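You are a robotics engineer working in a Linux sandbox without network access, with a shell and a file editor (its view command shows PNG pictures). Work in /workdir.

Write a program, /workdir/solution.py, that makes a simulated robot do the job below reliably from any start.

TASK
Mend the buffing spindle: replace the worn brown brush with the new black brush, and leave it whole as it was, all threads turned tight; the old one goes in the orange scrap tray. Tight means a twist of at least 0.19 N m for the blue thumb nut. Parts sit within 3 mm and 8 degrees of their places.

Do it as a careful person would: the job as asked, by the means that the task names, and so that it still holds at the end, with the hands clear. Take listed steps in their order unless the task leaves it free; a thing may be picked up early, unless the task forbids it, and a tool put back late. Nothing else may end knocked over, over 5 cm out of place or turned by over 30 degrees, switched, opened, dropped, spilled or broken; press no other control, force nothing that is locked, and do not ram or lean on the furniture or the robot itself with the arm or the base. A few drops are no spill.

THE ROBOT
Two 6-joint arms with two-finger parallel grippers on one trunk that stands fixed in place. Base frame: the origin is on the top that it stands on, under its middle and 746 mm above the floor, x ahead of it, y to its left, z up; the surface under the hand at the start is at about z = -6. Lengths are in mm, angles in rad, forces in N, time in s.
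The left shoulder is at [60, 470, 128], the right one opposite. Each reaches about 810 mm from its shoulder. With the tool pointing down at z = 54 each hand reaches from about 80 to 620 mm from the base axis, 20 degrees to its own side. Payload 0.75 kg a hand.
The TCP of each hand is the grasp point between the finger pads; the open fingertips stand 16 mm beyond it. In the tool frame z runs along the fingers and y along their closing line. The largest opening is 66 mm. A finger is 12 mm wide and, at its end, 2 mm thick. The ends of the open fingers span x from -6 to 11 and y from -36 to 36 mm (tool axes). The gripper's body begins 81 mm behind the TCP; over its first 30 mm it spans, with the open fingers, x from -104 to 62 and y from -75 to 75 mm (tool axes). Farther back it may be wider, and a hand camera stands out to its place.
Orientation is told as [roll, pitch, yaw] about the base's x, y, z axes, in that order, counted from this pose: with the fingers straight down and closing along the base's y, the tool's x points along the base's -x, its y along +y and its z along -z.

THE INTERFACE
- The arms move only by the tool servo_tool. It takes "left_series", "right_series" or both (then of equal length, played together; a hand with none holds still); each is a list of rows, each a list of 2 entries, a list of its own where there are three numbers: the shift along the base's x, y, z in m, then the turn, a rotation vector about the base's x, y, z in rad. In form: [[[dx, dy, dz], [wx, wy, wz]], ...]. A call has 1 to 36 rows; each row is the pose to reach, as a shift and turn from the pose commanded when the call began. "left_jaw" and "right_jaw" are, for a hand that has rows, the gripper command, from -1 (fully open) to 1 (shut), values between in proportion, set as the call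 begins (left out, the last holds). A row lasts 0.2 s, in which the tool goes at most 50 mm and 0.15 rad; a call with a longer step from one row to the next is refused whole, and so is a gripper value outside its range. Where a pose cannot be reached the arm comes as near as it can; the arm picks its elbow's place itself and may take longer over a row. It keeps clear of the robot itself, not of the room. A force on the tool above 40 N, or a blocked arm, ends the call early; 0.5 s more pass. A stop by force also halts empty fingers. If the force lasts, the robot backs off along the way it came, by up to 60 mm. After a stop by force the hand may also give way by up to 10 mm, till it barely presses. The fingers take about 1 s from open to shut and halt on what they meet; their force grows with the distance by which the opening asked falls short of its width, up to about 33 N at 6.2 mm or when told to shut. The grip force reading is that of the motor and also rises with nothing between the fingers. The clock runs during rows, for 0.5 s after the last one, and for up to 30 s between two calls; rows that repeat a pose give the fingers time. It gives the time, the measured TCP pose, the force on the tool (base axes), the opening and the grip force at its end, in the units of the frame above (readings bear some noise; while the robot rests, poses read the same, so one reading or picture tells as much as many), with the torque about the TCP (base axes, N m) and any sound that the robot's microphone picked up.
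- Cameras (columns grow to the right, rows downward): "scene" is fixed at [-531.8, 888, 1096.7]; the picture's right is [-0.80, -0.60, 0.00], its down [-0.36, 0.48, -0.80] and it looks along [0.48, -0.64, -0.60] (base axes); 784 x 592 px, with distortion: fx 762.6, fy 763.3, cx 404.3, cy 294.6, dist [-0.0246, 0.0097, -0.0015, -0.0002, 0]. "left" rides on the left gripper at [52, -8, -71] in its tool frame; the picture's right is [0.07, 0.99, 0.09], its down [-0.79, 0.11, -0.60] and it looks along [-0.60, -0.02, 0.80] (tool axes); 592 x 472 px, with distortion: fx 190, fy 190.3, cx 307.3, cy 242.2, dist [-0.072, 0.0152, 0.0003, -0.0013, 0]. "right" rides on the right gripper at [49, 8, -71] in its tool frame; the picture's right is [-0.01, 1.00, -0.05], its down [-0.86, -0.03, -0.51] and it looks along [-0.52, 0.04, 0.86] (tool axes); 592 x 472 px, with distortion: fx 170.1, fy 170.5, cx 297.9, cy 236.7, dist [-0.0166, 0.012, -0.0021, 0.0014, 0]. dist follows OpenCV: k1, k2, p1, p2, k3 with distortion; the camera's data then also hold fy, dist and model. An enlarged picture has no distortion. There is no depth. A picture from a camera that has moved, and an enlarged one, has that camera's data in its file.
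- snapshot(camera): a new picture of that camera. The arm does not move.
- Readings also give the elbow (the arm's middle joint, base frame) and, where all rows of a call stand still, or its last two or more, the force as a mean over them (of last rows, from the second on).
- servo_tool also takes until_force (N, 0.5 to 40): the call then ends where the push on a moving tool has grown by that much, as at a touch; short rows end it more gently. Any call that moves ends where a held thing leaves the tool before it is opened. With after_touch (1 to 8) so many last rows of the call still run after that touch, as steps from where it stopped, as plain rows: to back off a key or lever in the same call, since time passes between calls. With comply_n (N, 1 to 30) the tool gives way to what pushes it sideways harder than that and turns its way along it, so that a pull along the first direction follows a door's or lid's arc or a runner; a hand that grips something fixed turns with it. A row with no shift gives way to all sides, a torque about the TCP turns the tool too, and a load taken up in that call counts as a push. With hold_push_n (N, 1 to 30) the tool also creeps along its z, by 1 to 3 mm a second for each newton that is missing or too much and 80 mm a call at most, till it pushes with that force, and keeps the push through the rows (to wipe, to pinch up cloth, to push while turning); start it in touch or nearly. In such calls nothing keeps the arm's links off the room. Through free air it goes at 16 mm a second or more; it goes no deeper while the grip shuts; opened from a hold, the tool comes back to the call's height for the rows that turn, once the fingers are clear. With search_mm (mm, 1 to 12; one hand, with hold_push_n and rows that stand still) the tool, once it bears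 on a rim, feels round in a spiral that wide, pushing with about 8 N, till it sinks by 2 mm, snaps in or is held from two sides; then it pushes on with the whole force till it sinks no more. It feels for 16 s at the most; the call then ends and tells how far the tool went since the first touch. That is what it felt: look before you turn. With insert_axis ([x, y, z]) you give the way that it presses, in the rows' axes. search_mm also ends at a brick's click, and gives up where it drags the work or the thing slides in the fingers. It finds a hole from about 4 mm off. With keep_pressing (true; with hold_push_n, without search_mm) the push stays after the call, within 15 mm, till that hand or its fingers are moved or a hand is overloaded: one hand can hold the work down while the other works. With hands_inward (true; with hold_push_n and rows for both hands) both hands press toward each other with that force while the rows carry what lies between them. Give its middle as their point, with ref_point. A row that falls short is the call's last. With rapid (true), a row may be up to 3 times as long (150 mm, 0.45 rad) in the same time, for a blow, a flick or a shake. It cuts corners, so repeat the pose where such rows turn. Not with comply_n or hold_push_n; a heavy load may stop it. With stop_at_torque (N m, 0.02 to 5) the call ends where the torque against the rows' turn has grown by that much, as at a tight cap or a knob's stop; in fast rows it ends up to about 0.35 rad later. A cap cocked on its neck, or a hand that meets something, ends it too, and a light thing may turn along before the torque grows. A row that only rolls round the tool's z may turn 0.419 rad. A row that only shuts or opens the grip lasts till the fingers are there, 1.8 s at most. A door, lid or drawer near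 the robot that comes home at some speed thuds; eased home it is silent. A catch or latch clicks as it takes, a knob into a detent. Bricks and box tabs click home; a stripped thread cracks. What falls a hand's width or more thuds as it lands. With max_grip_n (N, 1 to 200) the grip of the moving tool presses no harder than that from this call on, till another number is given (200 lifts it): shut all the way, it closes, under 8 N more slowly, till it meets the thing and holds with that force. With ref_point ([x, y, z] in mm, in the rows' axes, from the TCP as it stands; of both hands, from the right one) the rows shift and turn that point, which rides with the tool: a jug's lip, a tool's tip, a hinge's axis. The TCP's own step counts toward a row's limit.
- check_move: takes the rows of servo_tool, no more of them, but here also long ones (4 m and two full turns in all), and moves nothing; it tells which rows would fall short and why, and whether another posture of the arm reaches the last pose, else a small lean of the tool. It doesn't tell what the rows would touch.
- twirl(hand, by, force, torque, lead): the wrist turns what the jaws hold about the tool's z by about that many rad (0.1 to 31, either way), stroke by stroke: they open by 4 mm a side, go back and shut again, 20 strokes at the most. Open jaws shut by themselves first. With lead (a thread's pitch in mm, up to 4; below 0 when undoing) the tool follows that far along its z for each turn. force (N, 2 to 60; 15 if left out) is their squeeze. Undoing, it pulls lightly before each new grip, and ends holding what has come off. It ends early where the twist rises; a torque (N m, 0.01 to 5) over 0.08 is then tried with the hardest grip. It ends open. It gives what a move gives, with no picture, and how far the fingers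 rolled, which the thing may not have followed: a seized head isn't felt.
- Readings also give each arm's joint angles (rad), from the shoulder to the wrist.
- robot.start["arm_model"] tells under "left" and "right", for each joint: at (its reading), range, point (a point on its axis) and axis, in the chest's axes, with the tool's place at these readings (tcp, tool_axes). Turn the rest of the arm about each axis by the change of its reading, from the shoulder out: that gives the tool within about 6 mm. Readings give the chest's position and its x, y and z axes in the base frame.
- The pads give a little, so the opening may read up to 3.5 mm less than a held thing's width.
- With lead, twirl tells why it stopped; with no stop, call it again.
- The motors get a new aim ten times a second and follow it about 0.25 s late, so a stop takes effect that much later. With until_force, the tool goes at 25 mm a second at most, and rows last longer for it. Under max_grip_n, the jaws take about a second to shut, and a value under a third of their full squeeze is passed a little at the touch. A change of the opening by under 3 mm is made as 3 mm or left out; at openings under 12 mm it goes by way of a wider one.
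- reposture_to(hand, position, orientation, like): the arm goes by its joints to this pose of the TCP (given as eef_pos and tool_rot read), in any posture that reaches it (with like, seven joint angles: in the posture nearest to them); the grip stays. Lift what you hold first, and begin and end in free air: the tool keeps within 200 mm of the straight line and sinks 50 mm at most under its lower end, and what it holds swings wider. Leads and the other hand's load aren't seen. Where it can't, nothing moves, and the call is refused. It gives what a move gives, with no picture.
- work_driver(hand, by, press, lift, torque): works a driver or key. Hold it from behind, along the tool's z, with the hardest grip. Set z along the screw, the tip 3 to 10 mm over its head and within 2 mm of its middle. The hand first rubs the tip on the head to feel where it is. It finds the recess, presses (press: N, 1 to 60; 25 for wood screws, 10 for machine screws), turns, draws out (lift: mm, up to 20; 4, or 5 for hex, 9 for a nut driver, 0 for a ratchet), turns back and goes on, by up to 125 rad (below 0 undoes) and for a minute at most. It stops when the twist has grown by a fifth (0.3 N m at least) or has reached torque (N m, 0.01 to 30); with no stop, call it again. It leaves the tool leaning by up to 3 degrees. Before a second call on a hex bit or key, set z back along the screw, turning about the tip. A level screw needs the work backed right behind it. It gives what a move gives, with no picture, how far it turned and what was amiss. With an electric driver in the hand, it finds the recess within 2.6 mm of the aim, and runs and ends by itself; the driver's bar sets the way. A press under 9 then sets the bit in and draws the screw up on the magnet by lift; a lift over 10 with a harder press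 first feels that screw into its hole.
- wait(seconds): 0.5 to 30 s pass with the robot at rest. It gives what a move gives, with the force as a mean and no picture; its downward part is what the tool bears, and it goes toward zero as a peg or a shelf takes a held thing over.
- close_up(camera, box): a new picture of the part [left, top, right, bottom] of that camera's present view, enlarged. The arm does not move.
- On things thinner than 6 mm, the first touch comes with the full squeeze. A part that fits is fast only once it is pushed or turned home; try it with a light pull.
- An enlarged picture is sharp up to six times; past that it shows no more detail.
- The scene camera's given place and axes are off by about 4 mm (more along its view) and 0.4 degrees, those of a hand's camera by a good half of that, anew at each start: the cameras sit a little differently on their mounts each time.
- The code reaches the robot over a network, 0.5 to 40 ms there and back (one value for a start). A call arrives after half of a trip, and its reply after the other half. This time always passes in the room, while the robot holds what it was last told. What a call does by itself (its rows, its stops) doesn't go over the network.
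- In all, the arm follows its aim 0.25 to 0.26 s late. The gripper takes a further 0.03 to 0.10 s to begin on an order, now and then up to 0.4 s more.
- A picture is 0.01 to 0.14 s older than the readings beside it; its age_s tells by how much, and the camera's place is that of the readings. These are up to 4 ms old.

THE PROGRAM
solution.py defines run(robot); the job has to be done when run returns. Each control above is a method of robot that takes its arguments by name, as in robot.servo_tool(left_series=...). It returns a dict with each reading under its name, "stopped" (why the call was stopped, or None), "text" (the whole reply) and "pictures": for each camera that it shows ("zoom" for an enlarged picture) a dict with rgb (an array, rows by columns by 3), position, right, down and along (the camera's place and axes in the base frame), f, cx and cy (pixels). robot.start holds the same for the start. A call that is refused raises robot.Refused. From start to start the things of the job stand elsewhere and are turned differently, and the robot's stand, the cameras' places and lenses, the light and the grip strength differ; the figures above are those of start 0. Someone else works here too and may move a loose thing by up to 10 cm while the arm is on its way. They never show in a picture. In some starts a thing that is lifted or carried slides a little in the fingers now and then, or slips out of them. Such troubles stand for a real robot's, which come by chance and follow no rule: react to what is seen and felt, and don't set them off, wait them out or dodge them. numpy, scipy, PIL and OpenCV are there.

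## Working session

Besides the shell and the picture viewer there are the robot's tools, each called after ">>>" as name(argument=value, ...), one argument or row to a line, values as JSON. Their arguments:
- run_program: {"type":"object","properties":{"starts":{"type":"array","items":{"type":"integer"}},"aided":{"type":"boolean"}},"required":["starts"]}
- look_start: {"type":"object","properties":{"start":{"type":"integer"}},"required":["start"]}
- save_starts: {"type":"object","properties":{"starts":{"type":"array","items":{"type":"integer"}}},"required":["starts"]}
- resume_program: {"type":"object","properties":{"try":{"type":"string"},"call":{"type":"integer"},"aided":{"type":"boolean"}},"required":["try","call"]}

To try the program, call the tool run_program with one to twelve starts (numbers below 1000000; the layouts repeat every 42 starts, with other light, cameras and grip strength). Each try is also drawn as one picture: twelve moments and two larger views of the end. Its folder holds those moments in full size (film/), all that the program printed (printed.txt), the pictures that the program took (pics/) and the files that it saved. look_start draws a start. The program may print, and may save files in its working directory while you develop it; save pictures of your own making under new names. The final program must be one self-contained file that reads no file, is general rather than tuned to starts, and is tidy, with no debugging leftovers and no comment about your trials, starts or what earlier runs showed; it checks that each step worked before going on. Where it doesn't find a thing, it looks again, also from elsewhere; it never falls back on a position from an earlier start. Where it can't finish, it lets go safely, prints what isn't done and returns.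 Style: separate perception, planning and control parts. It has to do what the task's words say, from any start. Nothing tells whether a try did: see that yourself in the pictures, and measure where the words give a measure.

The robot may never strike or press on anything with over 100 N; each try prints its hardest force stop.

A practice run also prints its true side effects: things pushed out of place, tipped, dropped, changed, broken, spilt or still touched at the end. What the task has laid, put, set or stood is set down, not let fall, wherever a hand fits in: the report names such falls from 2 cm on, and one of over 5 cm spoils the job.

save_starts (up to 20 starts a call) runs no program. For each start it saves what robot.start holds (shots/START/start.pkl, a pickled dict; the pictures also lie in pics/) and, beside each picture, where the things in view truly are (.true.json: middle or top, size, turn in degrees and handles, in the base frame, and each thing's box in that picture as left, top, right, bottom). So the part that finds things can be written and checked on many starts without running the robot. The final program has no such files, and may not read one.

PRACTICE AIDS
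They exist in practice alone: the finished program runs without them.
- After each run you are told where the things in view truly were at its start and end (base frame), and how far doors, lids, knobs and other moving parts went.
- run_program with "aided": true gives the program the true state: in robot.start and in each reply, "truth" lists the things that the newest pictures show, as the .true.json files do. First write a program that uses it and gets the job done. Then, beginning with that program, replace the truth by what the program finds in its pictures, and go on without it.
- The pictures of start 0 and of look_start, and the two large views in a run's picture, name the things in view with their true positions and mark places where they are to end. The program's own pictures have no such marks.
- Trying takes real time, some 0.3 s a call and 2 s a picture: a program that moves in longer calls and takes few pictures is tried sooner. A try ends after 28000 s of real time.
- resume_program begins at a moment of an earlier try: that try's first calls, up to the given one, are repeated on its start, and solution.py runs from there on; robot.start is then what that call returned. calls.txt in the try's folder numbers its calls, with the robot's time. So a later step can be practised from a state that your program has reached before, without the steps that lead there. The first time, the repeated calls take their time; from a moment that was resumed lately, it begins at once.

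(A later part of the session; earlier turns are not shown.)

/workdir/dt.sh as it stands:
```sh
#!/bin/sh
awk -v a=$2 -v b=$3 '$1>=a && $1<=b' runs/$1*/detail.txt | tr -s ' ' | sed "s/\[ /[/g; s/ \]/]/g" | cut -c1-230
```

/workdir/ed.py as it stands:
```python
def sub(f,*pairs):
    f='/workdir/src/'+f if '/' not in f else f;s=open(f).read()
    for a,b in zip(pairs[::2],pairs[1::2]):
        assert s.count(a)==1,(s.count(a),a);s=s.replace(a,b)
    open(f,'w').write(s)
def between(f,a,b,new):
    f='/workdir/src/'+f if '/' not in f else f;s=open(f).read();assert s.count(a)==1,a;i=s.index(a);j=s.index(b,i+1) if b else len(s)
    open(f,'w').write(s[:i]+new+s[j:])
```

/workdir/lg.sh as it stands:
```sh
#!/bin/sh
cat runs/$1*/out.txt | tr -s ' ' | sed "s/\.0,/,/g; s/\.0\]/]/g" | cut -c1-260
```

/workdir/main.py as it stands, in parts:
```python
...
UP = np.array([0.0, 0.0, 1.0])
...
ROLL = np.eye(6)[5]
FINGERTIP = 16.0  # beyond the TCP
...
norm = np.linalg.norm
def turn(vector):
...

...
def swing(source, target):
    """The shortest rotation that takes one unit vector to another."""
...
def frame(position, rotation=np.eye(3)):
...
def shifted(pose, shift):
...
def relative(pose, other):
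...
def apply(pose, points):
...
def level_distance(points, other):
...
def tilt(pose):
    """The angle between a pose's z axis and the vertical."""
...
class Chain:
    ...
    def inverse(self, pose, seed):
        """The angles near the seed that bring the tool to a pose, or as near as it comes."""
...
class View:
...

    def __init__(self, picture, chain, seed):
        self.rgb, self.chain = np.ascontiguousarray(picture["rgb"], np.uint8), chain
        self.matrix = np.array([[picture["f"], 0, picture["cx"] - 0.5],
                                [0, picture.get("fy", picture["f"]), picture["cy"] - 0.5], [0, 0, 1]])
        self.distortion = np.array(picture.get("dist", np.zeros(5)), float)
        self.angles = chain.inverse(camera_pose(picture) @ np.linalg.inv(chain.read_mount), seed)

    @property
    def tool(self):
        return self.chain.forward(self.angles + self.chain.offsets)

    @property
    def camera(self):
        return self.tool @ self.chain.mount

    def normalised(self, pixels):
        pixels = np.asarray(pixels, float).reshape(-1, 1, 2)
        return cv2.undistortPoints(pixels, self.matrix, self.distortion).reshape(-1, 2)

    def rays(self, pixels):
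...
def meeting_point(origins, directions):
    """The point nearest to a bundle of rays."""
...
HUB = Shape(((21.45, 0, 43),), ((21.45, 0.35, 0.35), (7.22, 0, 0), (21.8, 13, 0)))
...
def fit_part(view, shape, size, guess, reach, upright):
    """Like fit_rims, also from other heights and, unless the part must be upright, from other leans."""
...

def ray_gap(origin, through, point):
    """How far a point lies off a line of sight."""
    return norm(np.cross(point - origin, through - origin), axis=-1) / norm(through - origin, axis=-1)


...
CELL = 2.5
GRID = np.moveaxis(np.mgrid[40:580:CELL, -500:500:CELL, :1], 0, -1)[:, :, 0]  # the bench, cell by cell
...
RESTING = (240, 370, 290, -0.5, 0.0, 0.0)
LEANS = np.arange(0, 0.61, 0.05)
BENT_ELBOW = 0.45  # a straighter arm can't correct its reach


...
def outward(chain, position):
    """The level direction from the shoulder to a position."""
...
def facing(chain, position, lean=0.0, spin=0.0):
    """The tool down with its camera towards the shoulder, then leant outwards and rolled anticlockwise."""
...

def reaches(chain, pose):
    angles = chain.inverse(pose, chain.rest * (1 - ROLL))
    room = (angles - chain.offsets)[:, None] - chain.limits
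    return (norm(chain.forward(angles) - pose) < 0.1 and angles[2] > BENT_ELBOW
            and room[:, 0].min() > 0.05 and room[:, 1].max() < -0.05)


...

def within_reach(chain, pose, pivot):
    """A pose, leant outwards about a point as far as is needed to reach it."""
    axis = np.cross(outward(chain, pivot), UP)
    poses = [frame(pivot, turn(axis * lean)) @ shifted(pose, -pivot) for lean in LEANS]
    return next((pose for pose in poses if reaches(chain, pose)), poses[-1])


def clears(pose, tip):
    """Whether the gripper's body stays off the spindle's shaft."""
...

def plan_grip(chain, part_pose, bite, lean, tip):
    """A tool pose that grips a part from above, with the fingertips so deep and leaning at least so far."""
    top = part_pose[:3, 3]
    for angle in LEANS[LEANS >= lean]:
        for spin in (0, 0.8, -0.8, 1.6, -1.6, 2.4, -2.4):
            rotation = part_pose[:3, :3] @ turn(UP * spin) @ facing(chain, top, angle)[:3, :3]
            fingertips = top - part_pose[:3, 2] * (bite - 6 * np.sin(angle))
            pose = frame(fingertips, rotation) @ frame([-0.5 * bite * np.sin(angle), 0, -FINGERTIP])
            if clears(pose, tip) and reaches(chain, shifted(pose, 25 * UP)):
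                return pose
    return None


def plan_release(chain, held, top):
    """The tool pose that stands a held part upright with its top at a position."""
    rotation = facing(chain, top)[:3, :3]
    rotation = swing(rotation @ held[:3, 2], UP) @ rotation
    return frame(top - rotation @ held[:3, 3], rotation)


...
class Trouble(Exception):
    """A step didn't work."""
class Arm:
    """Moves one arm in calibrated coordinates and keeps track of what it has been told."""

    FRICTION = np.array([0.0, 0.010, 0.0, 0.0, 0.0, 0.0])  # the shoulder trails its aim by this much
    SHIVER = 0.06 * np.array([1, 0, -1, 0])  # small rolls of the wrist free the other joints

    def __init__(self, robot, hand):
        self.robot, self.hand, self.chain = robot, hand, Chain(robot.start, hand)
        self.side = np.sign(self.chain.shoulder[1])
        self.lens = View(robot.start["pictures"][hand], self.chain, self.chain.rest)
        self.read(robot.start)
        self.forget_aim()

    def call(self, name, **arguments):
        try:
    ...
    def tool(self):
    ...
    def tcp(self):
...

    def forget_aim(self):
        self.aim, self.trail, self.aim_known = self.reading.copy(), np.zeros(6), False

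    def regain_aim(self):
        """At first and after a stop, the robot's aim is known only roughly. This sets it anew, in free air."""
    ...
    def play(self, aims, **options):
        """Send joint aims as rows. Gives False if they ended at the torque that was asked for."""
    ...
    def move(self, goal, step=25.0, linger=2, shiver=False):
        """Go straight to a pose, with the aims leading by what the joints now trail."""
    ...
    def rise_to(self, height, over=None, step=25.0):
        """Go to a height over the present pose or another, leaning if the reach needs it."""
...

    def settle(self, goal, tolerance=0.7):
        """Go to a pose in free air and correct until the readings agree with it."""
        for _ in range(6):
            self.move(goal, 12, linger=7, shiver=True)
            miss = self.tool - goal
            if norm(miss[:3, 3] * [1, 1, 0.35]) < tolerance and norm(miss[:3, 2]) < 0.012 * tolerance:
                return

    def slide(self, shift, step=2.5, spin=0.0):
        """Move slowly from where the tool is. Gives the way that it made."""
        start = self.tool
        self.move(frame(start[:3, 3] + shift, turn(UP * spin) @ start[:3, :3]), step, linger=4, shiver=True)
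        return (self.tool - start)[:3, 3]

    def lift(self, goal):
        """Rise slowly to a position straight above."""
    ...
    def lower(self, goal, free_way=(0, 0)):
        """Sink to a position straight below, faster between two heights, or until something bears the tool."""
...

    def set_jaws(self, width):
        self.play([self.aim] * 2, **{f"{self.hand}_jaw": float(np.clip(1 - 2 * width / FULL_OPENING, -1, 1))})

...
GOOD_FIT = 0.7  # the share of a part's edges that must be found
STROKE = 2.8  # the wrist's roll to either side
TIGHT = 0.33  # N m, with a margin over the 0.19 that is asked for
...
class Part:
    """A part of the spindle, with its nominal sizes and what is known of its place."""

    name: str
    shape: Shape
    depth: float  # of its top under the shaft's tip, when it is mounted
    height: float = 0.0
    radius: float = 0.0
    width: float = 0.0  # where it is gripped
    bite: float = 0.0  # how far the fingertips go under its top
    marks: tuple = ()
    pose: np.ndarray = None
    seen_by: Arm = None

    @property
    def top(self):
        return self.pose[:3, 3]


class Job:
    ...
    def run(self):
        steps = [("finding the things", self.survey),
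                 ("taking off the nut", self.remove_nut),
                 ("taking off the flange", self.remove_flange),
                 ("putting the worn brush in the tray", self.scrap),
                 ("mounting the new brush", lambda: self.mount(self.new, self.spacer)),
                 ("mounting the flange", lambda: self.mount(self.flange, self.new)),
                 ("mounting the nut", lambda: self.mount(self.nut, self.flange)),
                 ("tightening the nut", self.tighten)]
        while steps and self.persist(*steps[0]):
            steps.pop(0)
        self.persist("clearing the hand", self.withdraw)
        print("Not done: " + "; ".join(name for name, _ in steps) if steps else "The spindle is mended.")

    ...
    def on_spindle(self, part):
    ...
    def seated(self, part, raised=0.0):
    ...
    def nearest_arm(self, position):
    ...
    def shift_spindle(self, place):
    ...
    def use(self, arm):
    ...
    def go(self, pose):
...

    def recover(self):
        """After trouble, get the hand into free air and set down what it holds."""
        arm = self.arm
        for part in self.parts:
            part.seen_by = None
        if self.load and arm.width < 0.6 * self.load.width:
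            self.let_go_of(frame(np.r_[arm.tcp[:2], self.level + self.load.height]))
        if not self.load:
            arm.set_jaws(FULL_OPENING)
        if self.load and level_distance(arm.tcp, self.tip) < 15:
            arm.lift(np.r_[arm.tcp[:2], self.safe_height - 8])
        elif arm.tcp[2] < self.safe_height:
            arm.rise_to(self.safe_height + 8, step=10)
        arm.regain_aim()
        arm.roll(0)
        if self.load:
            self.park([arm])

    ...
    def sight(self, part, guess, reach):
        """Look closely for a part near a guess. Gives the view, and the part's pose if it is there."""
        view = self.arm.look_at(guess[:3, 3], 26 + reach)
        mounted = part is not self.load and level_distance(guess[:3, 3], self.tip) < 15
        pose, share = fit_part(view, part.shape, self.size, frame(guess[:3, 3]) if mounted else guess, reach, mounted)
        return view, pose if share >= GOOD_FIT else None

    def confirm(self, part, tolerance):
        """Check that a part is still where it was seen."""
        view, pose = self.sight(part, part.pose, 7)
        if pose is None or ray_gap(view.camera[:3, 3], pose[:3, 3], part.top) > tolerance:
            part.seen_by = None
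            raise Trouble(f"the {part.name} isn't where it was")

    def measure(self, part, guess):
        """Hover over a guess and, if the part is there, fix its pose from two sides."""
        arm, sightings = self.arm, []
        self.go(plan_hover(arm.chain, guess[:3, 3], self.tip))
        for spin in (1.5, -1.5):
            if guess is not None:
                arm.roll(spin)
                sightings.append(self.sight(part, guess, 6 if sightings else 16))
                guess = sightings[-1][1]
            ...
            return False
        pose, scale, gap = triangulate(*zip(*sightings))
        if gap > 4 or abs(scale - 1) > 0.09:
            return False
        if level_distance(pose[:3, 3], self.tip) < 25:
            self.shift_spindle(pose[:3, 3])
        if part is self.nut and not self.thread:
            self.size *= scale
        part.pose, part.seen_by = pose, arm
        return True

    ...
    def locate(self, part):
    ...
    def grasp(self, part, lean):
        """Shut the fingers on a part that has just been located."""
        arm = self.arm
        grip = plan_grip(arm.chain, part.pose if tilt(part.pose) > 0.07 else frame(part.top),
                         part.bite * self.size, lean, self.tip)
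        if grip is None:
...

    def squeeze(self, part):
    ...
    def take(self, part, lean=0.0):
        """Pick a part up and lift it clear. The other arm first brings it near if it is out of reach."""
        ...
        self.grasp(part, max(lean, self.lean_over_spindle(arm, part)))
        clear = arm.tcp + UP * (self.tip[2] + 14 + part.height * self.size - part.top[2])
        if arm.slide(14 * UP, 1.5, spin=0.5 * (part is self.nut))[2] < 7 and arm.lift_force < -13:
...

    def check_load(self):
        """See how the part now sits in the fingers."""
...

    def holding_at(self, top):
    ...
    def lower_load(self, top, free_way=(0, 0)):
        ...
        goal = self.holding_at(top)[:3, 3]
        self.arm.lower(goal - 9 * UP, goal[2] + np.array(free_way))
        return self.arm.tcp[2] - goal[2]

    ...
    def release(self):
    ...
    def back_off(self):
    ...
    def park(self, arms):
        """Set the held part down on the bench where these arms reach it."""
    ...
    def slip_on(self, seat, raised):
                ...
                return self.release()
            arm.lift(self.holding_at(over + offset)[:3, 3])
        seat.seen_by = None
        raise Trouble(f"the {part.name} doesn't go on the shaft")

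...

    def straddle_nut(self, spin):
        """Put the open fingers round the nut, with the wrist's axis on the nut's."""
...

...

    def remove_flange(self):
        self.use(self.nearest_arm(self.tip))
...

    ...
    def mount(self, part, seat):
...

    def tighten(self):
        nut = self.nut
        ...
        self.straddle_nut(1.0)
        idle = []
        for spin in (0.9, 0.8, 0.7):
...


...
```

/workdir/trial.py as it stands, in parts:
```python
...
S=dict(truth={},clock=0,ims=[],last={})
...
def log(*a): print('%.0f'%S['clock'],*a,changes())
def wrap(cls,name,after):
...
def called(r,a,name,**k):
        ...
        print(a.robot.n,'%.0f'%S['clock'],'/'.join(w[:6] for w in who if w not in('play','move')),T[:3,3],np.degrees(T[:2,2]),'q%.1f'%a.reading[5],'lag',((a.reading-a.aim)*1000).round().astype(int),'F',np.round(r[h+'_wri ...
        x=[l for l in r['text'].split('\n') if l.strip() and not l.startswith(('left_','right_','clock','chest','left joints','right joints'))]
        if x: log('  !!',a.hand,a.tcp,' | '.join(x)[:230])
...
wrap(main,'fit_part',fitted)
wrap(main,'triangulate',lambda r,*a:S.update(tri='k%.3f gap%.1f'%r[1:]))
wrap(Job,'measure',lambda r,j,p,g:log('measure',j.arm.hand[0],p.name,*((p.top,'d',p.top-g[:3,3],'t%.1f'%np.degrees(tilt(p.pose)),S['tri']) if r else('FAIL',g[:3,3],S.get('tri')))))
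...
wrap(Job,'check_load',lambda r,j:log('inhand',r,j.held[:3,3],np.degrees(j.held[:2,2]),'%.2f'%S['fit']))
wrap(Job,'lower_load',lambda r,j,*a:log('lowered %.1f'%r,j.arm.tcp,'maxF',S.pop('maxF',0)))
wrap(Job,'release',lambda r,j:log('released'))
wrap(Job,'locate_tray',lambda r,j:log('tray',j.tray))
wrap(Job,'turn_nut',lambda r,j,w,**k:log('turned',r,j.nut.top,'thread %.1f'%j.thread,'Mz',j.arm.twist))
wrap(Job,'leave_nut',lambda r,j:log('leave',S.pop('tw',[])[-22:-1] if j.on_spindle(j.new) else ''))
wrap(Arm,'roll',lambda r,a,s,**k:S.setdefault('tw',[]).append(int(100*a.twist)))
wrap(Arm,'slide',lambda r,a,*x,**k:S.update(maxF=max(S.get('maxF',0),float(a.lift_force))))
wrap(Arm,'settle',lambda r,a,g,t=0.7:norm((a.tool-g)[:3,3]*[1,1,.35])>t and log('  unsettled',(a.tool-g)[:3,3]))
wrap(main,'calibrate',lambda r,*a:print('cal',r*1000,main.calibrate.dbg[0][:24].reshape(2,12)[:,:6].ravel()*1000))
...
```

```bash
cd /workdir && python - <<'E'
from ed import *
between('f_control.py','    def slide(self','    def set_jaws','''    def slide(self, shift, step=2.5):
        """Move slowly from where the tool is."""
        self.move(shifted(self.tool, shift), step, linger=4, shiver=True)

    def change_for(self, shift):
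        """The change of the joint angles that shifts the tool."""
        return self.chain.inverse(shifted(self.tool, shift), self.angles) - self.angles

    def feel(self, goal, free_way=(0, 0)):
        """Creep to a position straight above or below, faster between two heights, or until something resists.

        Gives how far short of the position the tool stayed.
        """
        way = np.sign(goal[2] - self.tcp[2])
        stalls, friction = 0, 4.0
        for _ in range(60):
            miss, height = goal - self.tcp, self.tcp[2]
            if way * miss[2] < 0.5:
                break
            free = not stalls and free_way[0] < height < free_way[1]
            asked = np.clip(free * abs(free_way[int(way > 0)] - height), 2.5, 7)
            if stalls:
                self.play(self.aim + self.change_for(way * asked * UP) + np.outer(self.SHIVER, ROLL))
            else:
                self.slide(np.r_[np.clip(0.6 * miss[:2], -1, 1), way * asked])
            stalls = 0 if way * (self.tcp[2] - height) > 0.4 * asked else stalls + 1 + (asked > 5)
            resistance, short = -way * self.lift_force, way * (goal[2] - self.tcp[2])
            if resistance > (friction + 4 if stalls > 1 else self.HARD_PULL if way > 0 else self.HARD_PUSH):
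                self.play([self.aim + self.change_for(-way * (resistance - friction) / 3 * UP)])
                return short
            if not stalls:
                friction = np.clip(resistance, 2.5, 6)
        return way * (goal[2] - self.tcp[2])

    def roll(self, spin, step=0.4, press=0.0, **options):
        """Turn the last joint alone, to so far anticlockwise from its middle, meanwhile aiming so much lower."""
        change, pressing = self.side * spin - self.aim[5], self.aim + self.change_for(-press * UP)
        aims = list(pressing + np.outer(np.linspace(0, change, int(abs(change) / step) + 2), ROLL))
        return self.play(aims + [self.aim + change * ROLL] if press else aims[1:], **options)

''')
sub('f_control.py','''free the other joints
''','''free the other joints
    HARD_PULL, HARD_PUSH = 14.0, 20.0  # N, more than the joints' friction shows
''','''    def forget_aim(self):''','''    @property
    def spin(self):
        return self.side * self.aim[5]

    def forget_aim(self):''')

sub('e_planning.py',"BENT_ELBOW = 0.45  # a straighter arm can't correct its reach","BENT_ELBOW = 0.65  # a straighter arm holds its height badly",
"def reaches(chain, pose):","def reaches(chain, pose, elbow=BENT_ELBOW):","angles[2] > BENT_ELBOW","angles[2] > elbow",
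'''def within_reach(''','''def shortfall(chain, position, elbow):
    """How much nearer a position has to be for the upright tool to reach it."""
    inward = -outward(chain, position)
    return next((way for way in range(0, 200, 2) if reaches(chain, facing(chain, position + way * inward), elbow)), 0)


def within_reach(''')
between('e_planning.py','def plan_grip(','def plan_release','''def plan_grip(chain, part_pose, bite, lean, tip, spins):
    """A tool pose that grips a part from above, with the fingertips so deep and leaning at least so far."""
    top = part_pose[:3, 3]
    for angle in LEANS[LEANS >= lean]:
        for spin in spins:
            rotation = part_pose[:3, :3] @ turn(UP * spin) @ facing(chain, top, angle)[:3, :3]
            fingertips = top - part_pose[:3, 2] * (bite - 6 * np.sin(angle))
            pose = frame(fingertips, rotation) @ frame([-0.5 * bite * np.sin(angle), 0, -FINGERTIP])
            if clears(pose, tip) and reaches(chain, shifted(pose, 25 * UP)):
                return pose
    return None


def rank_spins(chain, room, top, width):
    """Rolls of the hand over a part on the bench: the least first, of those that leave the fingers room."""
    def cost(spin):
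        fingers = top + np.outer([-1, 1], facing(chain, top, 0.0, spin)[:3, 1]) * (width / 2 + 9)
        cells = np.clip(np.rint((fingers - GRID[0, 0])[:, :2] / CELL).astype(int), 0, np.array(room.shape) - 1)
        return abs(spin) - min(room[tuple(cells.T)].min(), 18)

    return sorted(SPINS, key=cost)


''')
sub('e_planning.py',"LEANS = np.arange(0, 0.61, 0.05)\n","LEANS = np.arange(0, 0.61, 0.05)\nSPINS = sorted(np.linspace(-2.4, 2.4, 13), key=abs)\n")

between('c_rims.py','def ray_gap','','''def ray_miss(origin, through, point):
    """The shortest way from a line of sight to a point."""
    ray = (through - origin) / norm(through - origin)
    return point - origin - ray * (ray @ (point - origin))


def triangulate(views, poses):
    """Join a part's poses from several views.

    Gives its pose, its size against the one assumed, and the camera's shift on the tool that makes the rays meet.
    """
    origins, tops = np.array([view.camera[:3, 3] for view in views]), np.array(poses)[:, :3, 3]
    lengths = norm(tops - origins, axis=1)
    place, axis = meeting_point(origins, (tops - origins) / lengths[:, None]), np.sum(poses, 0)[:3, 2]
    miss = np.mean([ray_miss(origin, top, place) @ view.tool[:3, :3] for view, origin, top in zip(views, origins, tops)], 0)
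    return frame(place, swing(UP, axis / norm(axis))), np.mean(norm(place - origins, axis=1) / lengths), miss
''')

J='g_job.py'
sub(J,'''    pose: np.ndarray = None
''','''    size: float = 1.0  # against the nominal one, as the working hand's camera sees it
    pose: np.ndarray = None
''',
'''        if self.load and level_distance(arm.tcp, self.tip) < 15:
            arm.lift(np.r_[arm.tcp[:2], self.safe_height - 8])
        elif arm.tcp[2] < self.safe_height:''','''        if self.load and level_distance(arm.tcp, self.tip) < 25:
            self.draw_off()
        if arm.tcp[2] < self.safe_height:''',
"fit_part(view, part.shape, self.size, frame","fit_part(view, part.shape, part.size, frame",
"ray_gap(view.camera[:3, 3], pose[:3, 3], part.top) > tolerance","norm(ray_miss(view.camera[:3, 3], pose[:3, 3], part.top)) > tolerance",
'''        pose, scale, gap = triangulate(*zip(*sightings))
        if gap > 4 or abs(scale - 1) > 0.09:
            return False
''','''        pose, scale, miss = triangulate(*zip(*sightings))
        if norm(miss) > 2.5 or abs(part.size * scale / self.size - 1) > 0.09:
            return False
        arm.chain.mount = shifted(arm.chain.mount, 0.7 * miss)
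        part.size *= scale
''',
'''        if part is self.nut and not self.thread:
            self.size *= scale
''','',
'''        grip = plan_grip(arm.chain, part.pose if tilt(part.pose) > 0.07 else frame(part.top),
                         part.bite * self.size, lean, self.tip)''','''        roomy = self.on_spindle(part) or part.shape is HUB
        grip = plan_grip(arm.chain, part.pose if tilt(part.pose) > 0.07 else frame(part.top), part.bite * self.size,
                         lean, self.tip, SPINS if roomy else rank_spins(arm.chain, self.room, part.top, part.width))''',
'''        self.arm.lower(goal - 9 * UP, goal[2] + np.array(free_way))
        return self.arm.tcp[2] - goal[2]''','''        return self.arm.feel(goal - 9 * UP, goal[2] + np.array(free_way)) - 9''',
"            arm.lift(self.holding_at(over + offset)[:3, 3])\n","            self.draw_off()\n")
between(J,"        clear = arm.tcp + UP * (self.tip[2] + 14","    def check_load",'''        self.draw_off()

    def draw_off(self):
        """Lift the held part clear of the shaft. If it sticks, leave it there."""
        arm, part, start = self.arm, self.load, self.arm.tcp
        rise = self.tip[2] + 7 + part.height * self.size - apply(arm.tool, self.held[:3, 3])[2]
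        if rise > 0 and not any(arm.feel(start + rise * UP, start[2] + np.array([5, rise])) < 1 for _ in range(3)):
            arm.feel(start - 9 * UP, (start[2], arm.tcp[2]))
            self.release()
            raise Trouble(f"the {part.name} doesn't come off")

''')
between(J,"    def straddle_nut","    def remove_flange",'''    def straddle_nut(self):
        """Put the open fingers round the nut."""
        arm, goal = self.arm, facing(self.arm.chain, self.nut.top + OVER_NUT)
        arm.set_jaws(self.nut.width * self.size + 16)
        arm.settle(within_reach(arm.chain, shifted(goal, 20 * UP), self.nut.top), 1.5)
        self.confirm(self.nut, 2.5)
        arm.settle(goal, 1.5)

    def centre_on_nut(self, spin):
        """Roll the open fingers round the nut, and bring the wrist's axis onto the nut's."""
        arm, nut = self.arm, self.nut
        arm.roll(spin)
        _, pose = self.sight(nut, nut.pose, 6)
        if pose is None or abs(pose[2, 3] - nut.top[2]) > 6:
            raise Trouble("the nut isn't between the fingers")
        self.shift_spindle(pose[:3, 3])
        nut.pose = frame(pose[:3, 3])
        goal = frame(nut.top + OVER_NUT, swing(arm.tool[:3, 2], -UP) @ arm.tool[:3, :3])
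        if not arm.is_at(goal, 1.0):
            arm.settle(goal, 0.9)

    def stroke(self, way, torque):
        """Grip the nut and turn it, pressing so that the spindle stays put. Gives False if it met the torque."""
        self.centre_on_nut(-way * STROKE)
        self.squeeze(self.nut)
        seating = way < 0 and self.seated(self.nut)
        return self.arm.roll(way * STROKE, 0.2 if seating else 0.4, 4.0 - way, stop_at_torque=torque)

    def leave_nut(self):
        self.back_off()
        self.arm.roll(0)
        self.arm.regain_aim()

    def reach_nut(self):
        """Slide the spindle a little nearer if the tool can't stand upright on the nut."""
        arm, nut = self.arm, self.nut
        for _ in range(4):
            if not shortfall(arm.chain, nut.top + 12 * UP, 0.55):
                return
            inward, slack = -outward(arm.chain, nut.top), 24  # the soft wrist trails the pull
            way = shortfall(arm.chain, nut.top + 12 * UP, 0.7)
            self.grasp(nut, 0.0)
            self.load, start = None, arm.aim.copy()
            shifts = np.r_[np.arange(0, way + slack, 2.5), np.arange(way + slack, way, -2.5)]
            arm.play([start + arm.change_for(shift * inward + 6 * UP) for shift in shifts] + [start + arm.change_for(way * inward)])
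            self.shift_spindle(apply(arm.tool, self.held[:3, 3]))
            self.back_off()
            self.locate(nut)
        raise Trouble("the spindle stands out of reach")

    def undo_nut(self):
        """Unscrew the nut until a light pull lifts it, and take it off."""
        arm, nut = self.arm, self.nut
        self.straddle_nut()
        for _ in range(14):
            turned = self.stroke(1, 0.15 if self.thread > 2.5 else 0.7)
            self.thread = nut.top[2] - self.tip[2] + 0.6
            if not turned:
                arm.roll(arm.spin - 0.3)
            held, aim = relative(arm.tool, nut.pose), arm.aim.copy()
            if arm.feel(arm.tcp + 7 * UP) < 1:
                self.load, self.held = nut, held
                self.draw_off()
                return self.clear_off()
            arm.play([aim])
            if not turned:
                break
            arm.set_jaws(nut.width * self.size + 16)
        raise Trouble("the nut doesn't come off")

    # ---- The steps ----

    def gauge_spindle(self):
        """The nut tells the size of all parts and the height of the bench."""
        self.use(self.nearest_arm(self.tip))
        self.locate(self.nut)
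        self.size, self.tip = self.nut.size, self.nut.top.copy()
        for part in self.parts:
            part.size = self.size

    def remove_nut(self):
        if self.nut.seen_by is not self.arm:
            self.locate(self.nut)
        if self.on_spindle(self.nut):
            self.reach_nut()
            self.undo_nut()
        else:
            self.take(self.nut)
        self.park([self.arm])

''')
between(J,"    def tighten(self):","        idle = []",'''    def run_down_nut(self):
        arm, nut = self.arm, self.nut
        if nut.seen_by is not arm:
            self.mount(nut, self.flange)
        self.reach_nut()
        self.straddle_nut()
        for _ in range(14):
            if not self.stroke(-1, 0.15):
                if not self.seated(nut):  # it has jammed
                    arm.roll(min(arm.spin + 0.3, STROKE))
                break
            arm.set_jaws(nut.width * self.size + 16)
        self.leave_nut()
        self.locate(nut)
        if not self.seated(nut):
            raise Trouble("the nut doesn't run down its thread")

    def tighten(self):
        arm, nut = self.arm, self.nut
        if nut.seen_by is not arm:
            self.locate(nut)
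        self.straddle_nut()
        self.centre_on_nut(1.0)
''')
sub(J,'''                 ("taking off the nut", self.remove_nut),''','''                 ("measuring the spindle", self.gauge_spindle),
                 ("taking off the nut", self.remove_nut),''',
'''                 ("tightening the nut"''','''                 ("running the nut down", self.run_down_nut),
                 ("tightening the nut"''',
"STROKE = 2.8","OVER_NUT = 3.0 * UP  # the TCP's place while it turns the nut\nSTROKE = 2.8",
'''        if arm.tcp[2] < self.safe_height:
            arm.rise_to(self.safe_height + 8, step=10)
        arm.regain_aim()
        arm.roll(0)
''','''        self.clear_off()
''','''    def recover(self):''','''    def clear_off(self):
        """Rise into free air and bring the wrist back to its middle."""
        if self.arm.tcp[2] < self.safe_height:
            self.arm.rise_to(self.safe_height + 8, step=10)
        self.arm.roll(0)
        self.arm.regain_aim()

    def recover(self):''')
between('f_control.py','    def settle(','    def slide(','''    def is_at(self, goal, tolerance):
        miss = self.tool - goal
        return norm(miss[:3, 3] * [1, 1, 0.3]) < tolerance and norm(miss[:3, 2]) < 0.012 * tolerance

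    def settle(self, goal, tolerance):
        """Go to a pose in free air and correct until the readings agree with it."""
        for _ in range(6):
            self.move(goal, 12, linger=7, shiver=True)
            if self.is_at(goal, tolerance):
                return

''')
sub('/workdir/trial.py',"'k%.3f gap%.1f'%r[1:]","'k%.3f miss%.1f'%(r[1],r[2][1])",
"wrap(Job,'turn_nut',lambda r,j,w,**k:log('turned',r,j.nut.top,'thread %.1f'%j.thread,'Mz',j.arm.twist))",
"wrap(Job,'stroke',lambda r,j,w,t:S.setdefault('st',[]).append(j.nut.top[2]-j.tip[2]))\nwrap(Job,'undo_nut',lambda r,j:log('undone',np.array(S.pop('st'))))\nwrap(Job,'run_down_nut',lambda r,j:log('rundown',np.array(S.pop('st'))))",
"wrap(Arm,'slide',lambda r,a,*x,**k:S.update(maxF=max(S.get('maxF',0),float(a.lift_force))))","wrap(Arm,'play',lambda r,a,*x,**k:S.update(Fs=S.get('Fs',[])[-4:]+[int(a.lift_force)]))",
"'maxF',S.pop('maxF',0)","'F',S['Fs']",
"log('leave',S.pop('tw',[])[-22:-1] if j.on_spindle(j.new) else '')","log('leave',S.pop('tw',[])[-9:-1])",
"lambda r,a,g,t=0.7:norm((a.tool-g)[:3,3]*[1,1,.35])>t and","lambda r,a,g,t:not a.is_at(g,t) and",
"wrap(Arm,'roll',lambda r,a,s,**k:","wrap(Arm,'roll',lambda r,a,*s,**k:",
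"'clock','chest','left joints','right joints'))]","'clock','chest','left joints','right joints','stops so far'))]")
E
./build.sh && python -m pyflakes main.py 2>/dev/null; python -c "import trial"; grep -n "\.lift(\|\.lower(\|turn_nut\|ray_gap" main.py
cat > solution.py <<'E'
import sys; sys.path.insert(0,"/workdir")
import trial
def run(robot): trial.go(robot)
E
nproc; free -g | head -2
```

```text
2
               total        used        free      shared  buff/cache   available
Mem:               3           0           3           0           0           3
```

>>> run_program(
  starts=[39,5,24,41,30,17,6,26],
  aided=true,
)

```text
start 39: the program ran to its end; ended at 1266 s after 751 calls; force stops 0; side effects: none; picture: runs/030_start39/film.png
truly, at the start (base frame, mm): buffing spindle middle [384.0, 1.0, 69.0], turned -125.0 degrees; cotton buffing wheel middle [384.0, 1.0, 41.0], turned -125.0 degrees; steel spacer middle [384.0, 1.0, 60.0], turned -125.0 degrees; new black brush middle [357.0, 185.0, 29.0], turned -73.0 degrees; clamp flange middle [384.0, 1.0, 115.0], turned -125.0 degrees; blue thumb nut middle [384.0, 1.0, 132.0], turned 150.0 degrees; worn brown brush middle [384.0, 1.0, 87.0], turned -125.0 degrees; scrap top [348.0, -224.0, 4.0], turned -79.0 degrees; brush board middle [391.0, 171.0, 10.0], turned -88.0 degrees; orange scrap tray middle [348.0, -224.0, 15.0], turned -79.0 degrees; leaflet middle [614.0, 145.0, 132.0], turned -90.0 degrees
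truly, at the end (base frame, mm): buffing spindle middle [360.0, -50.0, 69.0], turned 50.0 degrees; cotton buffing wheel middle [360.0, -50.0, 41.0], turned 66.0 degrees; steel spacer middle [360.0, -51.0, 60.0], turned 89.0 degrees; new black brush middle [360.0, -50.0, 87.0], turned 122.0 degrees; clamp flange middle [360.0, -50.0, 115.0], turned 98.0 degrees; blue thumb nut middle [360.0, -50.0, 130.0], turned 16.0 degrees; worn brown brush middle [348.0, -219.0, 25.0], turned -137.0 degrees; scrap top [348.0, -224.0, 4.0], turned -79.0 degrees; white plug middle [245.0, 535.0, 5.0], turned -100.0 degrees; red plug middle [324.0, -524.0, 5.0], turned 90.0 degrees; orange scrap tray middle [348.0, -224.0, 15.0], turned -79.0 degrees; red plug middle [293.0, -553.0, 5.0], turned -122.0 degrees; white plug middle [244.0, 575.0, 5.0], turned 147.0 degrees; white lead middle [339.0, 557.0, 2.0]; red lead middle [398.0, -561.0, 2.0]; brush board middle [391.0, 171.0, 10.0], turned -88.0 degrees

start 5: the program ran to its end; ended at 882 s after 528 calls; force stops 0; side effects: none; picture: runs/030_start5/film.png
truly, at the start (base frame, mm): buffing spindle middle [406.0, 50.0, 62.0], turned -126.0 degrees; cotton buffing wheel middle [406.0, 50.0, 35.0], turned -126.0 degrees; steel spacer middle [406.0, 50.0, 54.0], turned -126.0 degrees; new black brush middle [366.0, 222.0, 23.0], turned -176.0 degrees; clamp flange middle [406.0, 50.0, 108.0], turned -126.0 degrees; blue thumb nut middle [406.0, 50.0, 123.0], turned -126.0 degrees; worn brown brush middle [406.0, 50.0, 81.0], turned -126.0 degrees; scrap top [284.0, -180.0, -3.0], turned -89.0 degrees; orange scrap tray middle [284.0, -180.0, 8.0], turned -89.0 degrees; brush board middle [356.0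, 260.0, 4.0], turned -102.0 degrees; leaflet middle [607.0, 8.0, 126.0], turned -96.0 degrees; red lead middle [308.0, -497.0, -4.0]; red plug middle [221.0, -486.0, -1.0], turned -73.0 degrees
truly, at the end (base frame, mm): buffing spindle middle [387.0, 58.0, 62.0], turned -148.0 degrees; cotton buffing wheel middle [387.0, 58.0, 35.0], turned -147.0 degrees; steel spacer middle [387.0, 58.0, 54.0], turned -147.0 degrees; new black brush middle [386.0, 58.0, 81.0], turned 157.0 degrees; clamp flange middle [386.0, 58.0, 108.0], turned -147.0 degrees; blue thumb nut middle [387.0, 58.0, 123.0], turned 59.0 degrees; worn brown brush middle [288.0, -181.0, 18.0], turned -169.0 degrees; scrap top [284.0, -180.0, -3.0], turned -89.0 degrees; red plug middle [221.0, -486.0, -1.0], turned -73.0 degrees; red lead middle [308.0, -497.0, -4.0]; red plug middle [213.0, -532.0, -1.0], turned -78.0 degrees; brush board middle [356.0, 260.0, 4.0], turned -102.0 degrees; white plug middle [306.0, 541.0, -1.0], turned 58.0 degrees; orange scrap tray middle [284.0, -180.0, 8.0], turned -89.0 degrees; white lead middle [395.0, 566.0, -4.0]; white plug middle [310.0, 639.0, -1.0], turned 80.0 degrees

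start 24: the program ran to its end; ended at 882 s after 509 calls; force stops 0; side effects: none; picture: runs/030_start24/film.png
truly, at the start (base frame, mm): buffing spindle middle [353.0, -23.0, 69.0], turned -64.0 degrees; cotton buffing wheel middle [353.0, -23.0, 41.0], turned -64.0 degrees; new black brush middle [415.0, 161.0, 29.0], turned -39.0 degrees; clamp flange middle [353.0, -23.0, 115.0], turned -64.0 degrees; blue thumb nut middle [353.0, -23.0, 132.0], turned 52.0 degrees; worn brown brush middle [353.0, -23.0, 87.0], turned -64.0 degrees; scrap top [343.0, -322.0, 3.0], turned -54.0 degrees; orange scrap tray middle [343.0, -322.0, 13.0], turned -54.0 degrees; brush board middle [359.0, 176.0, 10.0], turned -82.0 degrees; leaflet middle [593.0, 0.0, 132.0], turned -92.0 degrees
truly, at the end (base frame, mm): buffing spindle middle [349.0, -38.0, 69.0], turned -79.0 degrees; cotton buffing wheel middle [349.0, -38.0, 41.0], turned -79.0 degrees; new black brush middle [348.0, -38.0, 87.0], turned -85.0 degrees; clamp flange middle [349.0, -37.0, 115.0], turned -101.0 degrees; blue thumb nut middle [349.0, -38.0, 130.0], turned -116.0 degrees; worn brown brush middle [343.0, -318.0, 25.0], turned -116.0 degrees; scrap top [344.0, -322.0, 3.0], turned -54.0 degrees; white plug middle [227.0, 442.0, 5.0], turned -90.0 degrees; orange scrap tray middle [344.0, -322.0, 13.0], turned -54.0 degrees; white lead middle [333.0, 470.0, 2.0]; white plug middle [260.0, 526.0, 5.0], turned -90.0 degrees; red plug middle [169.0, -582.0, 5.0], turned 105.0 degrees; red lead middle [271.0, -589.0, 2.0]; brush board middle [359.0, 176.0, 10.0], turned -82.0 degrees; red plug middle [198.0, -652.0, 5.0], turned -95.0 degrees

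start 41: the program ran to its end; ended at 865 s after 513 calls; force stops 0; side effects: none; picture: runs/030_start41/film.png
truly, at the start (base frame, mm): buffing spindle middle [368.0, 54.0, 67.0], turned -104.0 degrees; cotton buffing wheel middle [368.0, 54.0, 39.0], turned -104.0 degrees; steel spacer middle [368.0, 54.0, 59.0], turned -104.0 degrees; new black brush middle [231.0, 247.0, 23.0], turned 161.0 degrees; clamp flange middle [368.0, 54.0, 113.0], turned -104.0 degrees; blue thumb nut middle [368.0, 54.0, 130.0], turned 40.0 degrees; worn brown brush middle [368.0, 54.0, 85.0], turned -104.0 degrees; scrap top [330.0, -178.0, 2.0], turned -107.0 degrees; orange scrap tray middle [330.0, -178.0, 13.0], turned -107.0 degrees; brush board middle [306.0, 284.0, 8.0], turned -86.0 degrees; leaflet middle [570.0, 60.0, 130.0], turned -88.0 degrees; red plug middle [245.0, -429.0, 3.0], turned -76.0 degrees; red lead middle [339.0, -447.0, 0.0]; red plug middle [254.0, -506.0, 3.0], turned -70.0 degrees
truly, at the end (base frame, mm): buffing spindle middle [358.0, 67.0, 67.0], turned -120.0 degrees; cotton buffing wheel middle [358.0, 67.0, 39.0], turned -120.0 degrees; steel spacer middle [358.0, 67.0, 59.0], turned -120.0 degrees; new black brush middle [358.0, 67.0, 85.0], turned 161.0 degrees; clamp flange middle [358.0, 67.0, 113.0], turned -123.0 degrees; blue thumb nut middle [358.0, 67.0, 128.0], turned 178.0 degrees; worn brown brush middle [334.0, -177.0, 23.0], turned -168.0 degrees; scrap top [330.0, -178.0, 2.0], turned -107.0 degrees; red plug middle [245.0, -429.0, 3.0], turned -76.0 degrees; brush board middle [306.0, 284.0, 8.0], turned -86.0 degrees; red lead middle [339.0, -447.0, 0.0]; red plug middle [254.0, -506.0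, 3.0], turned -70.0 degrees; orange scrap tray middle [330.0, -178.0, 13.0], turned -107.0 degrees; white plug middle [211.0, 645.0, 3.0], turned -61.0 degrees; white plug middle [182.0, 664.0, 4.0], turned -55.0 degrees

start 30: the program ran to its end; ended at 997 s after 591 calls; force stops 0; side effects: none; picture: runs/030_start30/film.png
truly, at the start (base frame, mm): buffing spindle middle [258.0, 137.0, 73.0], turned -37.0 degrees; cotton buffing wheel middle [258.0, 137.0, 43.0], turned -37.0 degrees; steel spacer middle [258.0, 137.0, 64.0], turned -37.0 degrees; new black brush middle [361.0, 330.0, 31.0], turned -23.0 degrees; clamp flange middle [258.0, 137.0, 122.0], turned -37.0 degrees; blue thumb nut middle [258.0, 137.0, 139.0], turned 11.0 degrees; worn brown brush middle [258.0, 137.0, 92.0], turned -37.0 degrees; scrap top [376.0, -114.0, 2.0], turned -52.0 degrees; orange scrap tray middle [376.0, -114.0, 12.0], turned -52.0 degrees; brush board middle [331.0, 324.0, 10.0], turned -93.0 degrees; leaflet middle [591.0, 160.0, 131.0], turned -85.0 degrees; red plug middle [243.0, -392.0, 4.0], turned 167.0 degrees
truly, at the end (base frame, mm): buffing spindle middle [243.0, 151.0, 73.0], turned -54.0 degrees; cotton buffing wheel middle [243.0, 151.0, 43.0], turned -54.0 degrees; new black brush middle [243.0, 151.0, 92.0], turned -59.0 degrees; clamp flange middle [243.0, 151.0, 122.0], turned -42.0 degrees; blue thumb nut middle [243.0, 151.0, 138.0], turned 93.0 degrees; worn brown brush middle [377.0, -110.0, 25.0], turned -100.0 degrees; scrap top [376.0, -114.0, 2.0], turned -52.0 degrees; red plug middle [243.0, -392.0, 4.0], turned 167.0 degrees; brush board middle [330.0, 324.0, 10.0], turned -93.0 degrees; red lead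 middle [352.0, -401.0, 1.0]; red plug middle [299.0, -494.0, 4.0], turned -64.0 degrees; white lead middle [241.0, 612.0, 1.0]; orange scrap tray middle [376.0, -114.0, 12.0], turned -52.0 degrees

start 17: the program ran to its end; ended at 912 s after 535 calls; force stops 0; side effects: none; picture: runs/030_start17/film.png
truly, at the start (base frame, mm): buffing spindle middle [227.0, -95.0, 71.0], turned -98.0 degrees; cotton buffing wheel middle [227.0, -95.0, 42.0], turned -98.0 degrees; new black brush middle [353.0, 148.0, 30.0], turned 57.0 degrees; clamp flange middle [227.0, -95.0, 119.0], turned -98.0 degrees; blue thumb nut middle [227.0, -95.0, 134.0], turned -98.0 degrees; worn brown brush middle [227.0, -95.0, 90.0], turned -98.0 degrees; scrap top [269.0, -317.0, 2.0], turned -88.0 degrees; red lead middle [294.0, -608.0, 1.0]; white lead middle [259.0, 392.0, 1.0]; orange scrap tray middle [269.0, -317.0, 13.0], turned -88.0 degrees; red plug middle [204.0, -596.0, 4.0], turned -89.0 degrees; white plug middle [182.0, 455.0, 4.0], turned 63.0 degrees; red plug middle [198.0, -635.0, 4.0], turned -91.0 degrees; white plug middle [160.0, 384.0, 4.0], turned -103.0 degrees; leaflet middle [549.0, -163.0, 131.0], turned -95.0 degrees
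truly, at the end (base frame, mm): buffing spindle middle [230.0, -115.0, 71.0], turned -113.0 degrees; cotton buffing wheel middle [230.0, -115.0, 42.0], turned -113.0 degrees; steel spacer middle [230.0, -115.0, 62.0], turned -114.0 degrees; new black brush middle [231.0, -116.0, 90.0], turned 21.0 degrees; clamp flange middle [231.0, -116.0, 119.0], turned -97.0 degrees; blue thumb nut middle [230.0, -115.0, 134.0], turned -33.0 degrees; worn brown brush middle [272.0, -315.0, 24.0], turned -142.0 degrees; scrap top [269.0, -317.0, 2.0], turned -88.0 degrees; white lead middle [259.0, 392.0, 1.0]; orange scrap tray middle [269.0, -317.0, 13.0], turned -88.0 degrees; white plug middle [160.0, 384.0, 4.0], turned -103.0 degrees; white plug middle [182.0, 455.0, 4.0], turned 63.0 degrees; red plug middle [204.0, -596.0, 4.0], turned -89.0 degrees; red lead middle [294.0, -608.0, 1.0]; red plug middle [198.0, -635.0, 4.0], turned -91.0 degrees; brush board middle [334.0, 124.0, 10.0], turned -75.0 degrees

start 6: the program ran to its end; ended at 850 s after 502 calls; force stops 0; side effects: none; picture: runs/030_start6/film.png
truly, at the start (base frame, mm): buffing spindle middle [215.0, 85.0, 67.0], turned -80.0 degrees; cotton buffing wheel middle [215.0, 85.0, 39.0], turned -80.0 degrees; steel spacer middle [215.0, 85.0, 58.0], turned -80.0 degrees; new black brush middle [309.0, 337.0, 27.0], turned 72.0 degrees; clamp flange middle [215.0, 85.0, 113.0], turned -80.0 degrees; blue thumb nut middle [215.0, 85.0, 129.0], turned 18.0 degrees; worn brown brush middle [215.0, 85.0, 85.0], turned -80.0 degrees; scrap top [322.0, -136.0, 1.0], turned -82.0 degrees; orange scrap tray middle [322.0, -136.0, 12.0], turned -82.0 degrees; brush board middle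 [280.0, 356.0, 8.0], turned -94.0 degrees; leaflet middle [534.0, 167.0, 130.0], turned -89.0 degrees; red lead middle [276.0, -364.0, 0.0]
truly, at the end (base frame, mm): buffing spindle middle [208.0, 97.0, 67.0], turned -93.0 degrees; cotton buffing wheel middle [208.0, 97.0, 39.0], turned -93.0 degrees; steel spacer middle [208.0, 97.0, 58.0], turned -92.0 degrees; new black brush middle [209.0, 97.0, 85.0], turned 33.0 degrees; clamp flange middle [208.0, 97.0, 113.0], turned -93.0 degrees; blue thumb nut middle [208.0, 97.0, 128.0], turned 127.0 degrees; worn brown brush middle [327.0, -135.0, 23.0], turned -170.0 degrees; brush board middle [280.0, 356.0, 8.0], turned -94.0 degrees; red lead middle [276.0, -364.0, 0.0]; red plug middle [207.0, -443.0, 3.0], turned 135.0 degrees; red plug middle [293.0, -455.0, 3.0], turned -34.0 degrees; white plug middle [139.0, 576.0, 3.0], turned -46.0 degrees; orange scrap tray middle [322.0, -135.0, 12.0], turned -82.0 degrees; leaflet middle [534.0, 167.0, 130.0], turned -89.0 degrees; white lead middle [192.0, 670.0, 0.0]; white plug middle [91.0, 662.0, 3.0], turned -75.0 degrees

start 26: the program ran to its end; ended at 1036 s after 602 calls; force stops 0; side effects: none; picture: runs/030_start26/film.png
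truly, at the start (base frame, mm): buffing spindle middle [396.0, 124.0, 67.0], turned -62.0 degrees; cotton buffing wheel middle [396.0, 124.0, 40.0], turned -62.0 degrees; new black brush middle [365.0, 380.0, 19.0], turned -63.0 degrees; clamp flange middle [396.0, 124.0, 114.0], turned -62.0 degrees; blue thumb nut middle [396.0, 124.0, 129.0], turned -62.0 degrees; worn brown brush middle [396.0, 124.0, 86.0], turned -62.0 degrees; scrap top [322.0, -131.0, 2.0], turned -49.0 degrees; orange scrap tray middle [322.0, -131.0, 14.0], turned -49.0 degrees; brush board middle [308.0, 255.0, 8.0], turned -72.0 degrees; leaflet middle [603.0, 135.0, 130.0], turned -86.0 degrees; red lead middle [311.0, -408.0, 0.0]
truly, at the end (base frame, mm): buffing spindle middle [375.0, 138.0, 67.0], turned -91.0 degrees; cotton buffing wheel middle [374.0, 138.0, 40.0], turned -91.0 degrees; new black brush middle [374.0, 138.0, 86.0], turned -94.0 degrees; clamp flange middle [374.0, 138.0, 114.0], turned -97.0 degrees; blue thumb nut middle [375.0, 138.0, 129.0], turned 37.0 degrees; worn brown brush middle [325.0, -130.0, 23.0], turned -135.0 degrees; red plug middle [226.0, -455.0, 3.0], turned -48.0 degrees; red lead middle [311.0, -408.0, 0.0]; red plug middle [264.0, -492.0, 3.0], turned -135.0 degrees; brush board middle [308.0, 255.0, 8.0], turned -72.0 degrees; white plug middle [256.0, 587.0, 3.0], turned -68.0 degrees; orange scrap tray middle [322.0, -131.0, 14.0], turned -49.0 degrees; white lead middle [327.0, 669.0, 0.0]
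```

```bash
cd /workdir; cat > sm.sh <<'E'
#!/bin/sh
for d in runs/$1*; do echo "## $d"; ./lg.sh $(basename $d)/ 2>/dev/null >/dev/null; cat $d/out.txt | tr -s ' ' | grep -E 'Trouble|FAIL|Not done|mended|Error|File|!!|inhand False|undone|rundown|lowered ([3-9]|[0-9][0-9])' | grep -v 'torque grew' | sed -E 's/ (fl|worn|new)\([^)]*\) (fl|worn|new)\([^)]*\) SP/ SP/' | cut -c1-${2:-150} | head -${3:-14}; done
E
chmod +x sm.sh; sed -i 's#runs/$1\*/#runs/$1/#' lg.sh dt.sh; ./sm.sh 030
```

```text
## runs/030_start17
283 undone [-0.2 0.9 2.2 3.4 4.5 5.6 6.3 7.5] nut(233,-110,193 t35) SP(230,-116,71 t0 y-113)
Trouble in mounting the flange: the fingers missed the flange
889 rundown [ 6.2 5.5 4.3 3.1 2.1 1.2 0.1 -1.2] 
The spindle is mended.
## runs/030_start24
238 undone [0.1 1.4 2.5 3.3 4.5] nut(350,-37,179 t0) SP(350,-37,69 t0 y-80)
850 rundown [ 4.4 3.4 2.4 1.4 0.1 -0.7 -2.2] 
The spindle is mended.
## runs/030_start26
312 undone [0.2 1.6 2.8 4. 5.1 6. 7.1 8.2 9.4] nut(372,135,181 t2) SP(373,134,67 t0 y-92)
330 lowered 4.6 [212.6 167.4 15.4] F [1, 3, 12, 17, 10] nut(208,171,6 t0)
Trouble in taking off the flange: the fingers missed the flange
418 lowered 5.1 [147.8 112.4 16.9] F [1, 1, 9, 14, 6] fl(144,116,4 t1)
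501 lowered 4.0 [241.3 35.5 42.8] F [2, 4, 6, 14, 9] worn(238,39,19 t0)
560 lowered 3.5 [ 327.3 -131.1 48. ] F [8, 13, 17, 15, 13] worn(325,-125,23 t0)
802 lowered 6.9 [377.9 129.2 153.3] F [0, 1, 4, 8, 6] nut(373,133,145 t2)
1005 rundown [ 8.3 7. 6.4 6. 4.6 3.2 2.2 1. -0. ] 
The spindle is mended.
## runs/030_start30
268 undone [0.1 1.1 2.3 3.4 4.9 5.5 6.8] nut(243,150,191 t0) SP(243,152,73 t0 y-54)
Trouble in mounting the new brush: the spacer isn't where it was
Trouble in mounting the new brush: the spacer isn't where it was
974 rundown [ 7.4 6.4 5.5 4.6 3.4 2.1 1.1 -0.2] 
The spindle is mended.
## runs/030_start39
145 measure r thumb nut FAIL [364.9 -25. 141. ] k0.972 miss0.6 
181 measure r thumb nut FAIL [362.3 -22.4 141. ] k1.008 miss0.2 
218 measure r thumb nut FAIL [357.8 -23.3 141.2] k0.995 miss0.4 
Trouble in taking off the nut: the fingers didn't get round the thumb nut
272 measure r thumb nut FAIL [358.8 -20.9 141.7] k1.003 miss-0.2 
501 undone [-0.1 0.9 2. 3.2 4. ] nut(326,-65,170 t10) fl(360,-15,115 t0) SP(360,-15,69 t0 y-114)
758 lowered 4.7 [358.1 -16.1 119.7] F [0, 0, 6, 10, 6] new(360,-15,87 t0)
Trouble in running the nut down: the nut isn't between the fingers
Trouble in running the nut down: the nut isn't between the fingers
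1242 rundown [ 5.5 4.4 3.5 1.2 1.1 0.3 -0.8 -1.4 -1.5 -1.7 -1.4 -1.6] 
The spindle is mended.
## runs/030_start41
238 undone [-0.3 1.2 2.4 3.1 4.2 5.3] nut(359,66,178 t0) SP(357,67,67 t0 y-119)
833 rundown [7.5 6.6 6.6 5.2 3.9 2.6 1.5 0.3] 
The spindle is mended.
## runs/030_start5
278 undone [-0.3 0.6 1.6 2.6 4.1 5. 5.8] nut(396,57,173 t3) SP(394,59,62 t0 y-140)
856 rundown [6.9 6.4 5.7 3.7 2.6 1.8 0.5] 
The spindle is mended.
## runs/030_start6
232 undone [-0. 1.2 1.8 3.1 4. ] nut(208,97,179 t0) SP(208,98,67 t0 y-93)
411 measure r worn brush FAIL [140.2 -87.5 36.4] k1.005 miss0.1 
822 rundown [ 6.4 5.4 4.2 3. 1.8 1. -0.1] 
The spindle is mended.
```

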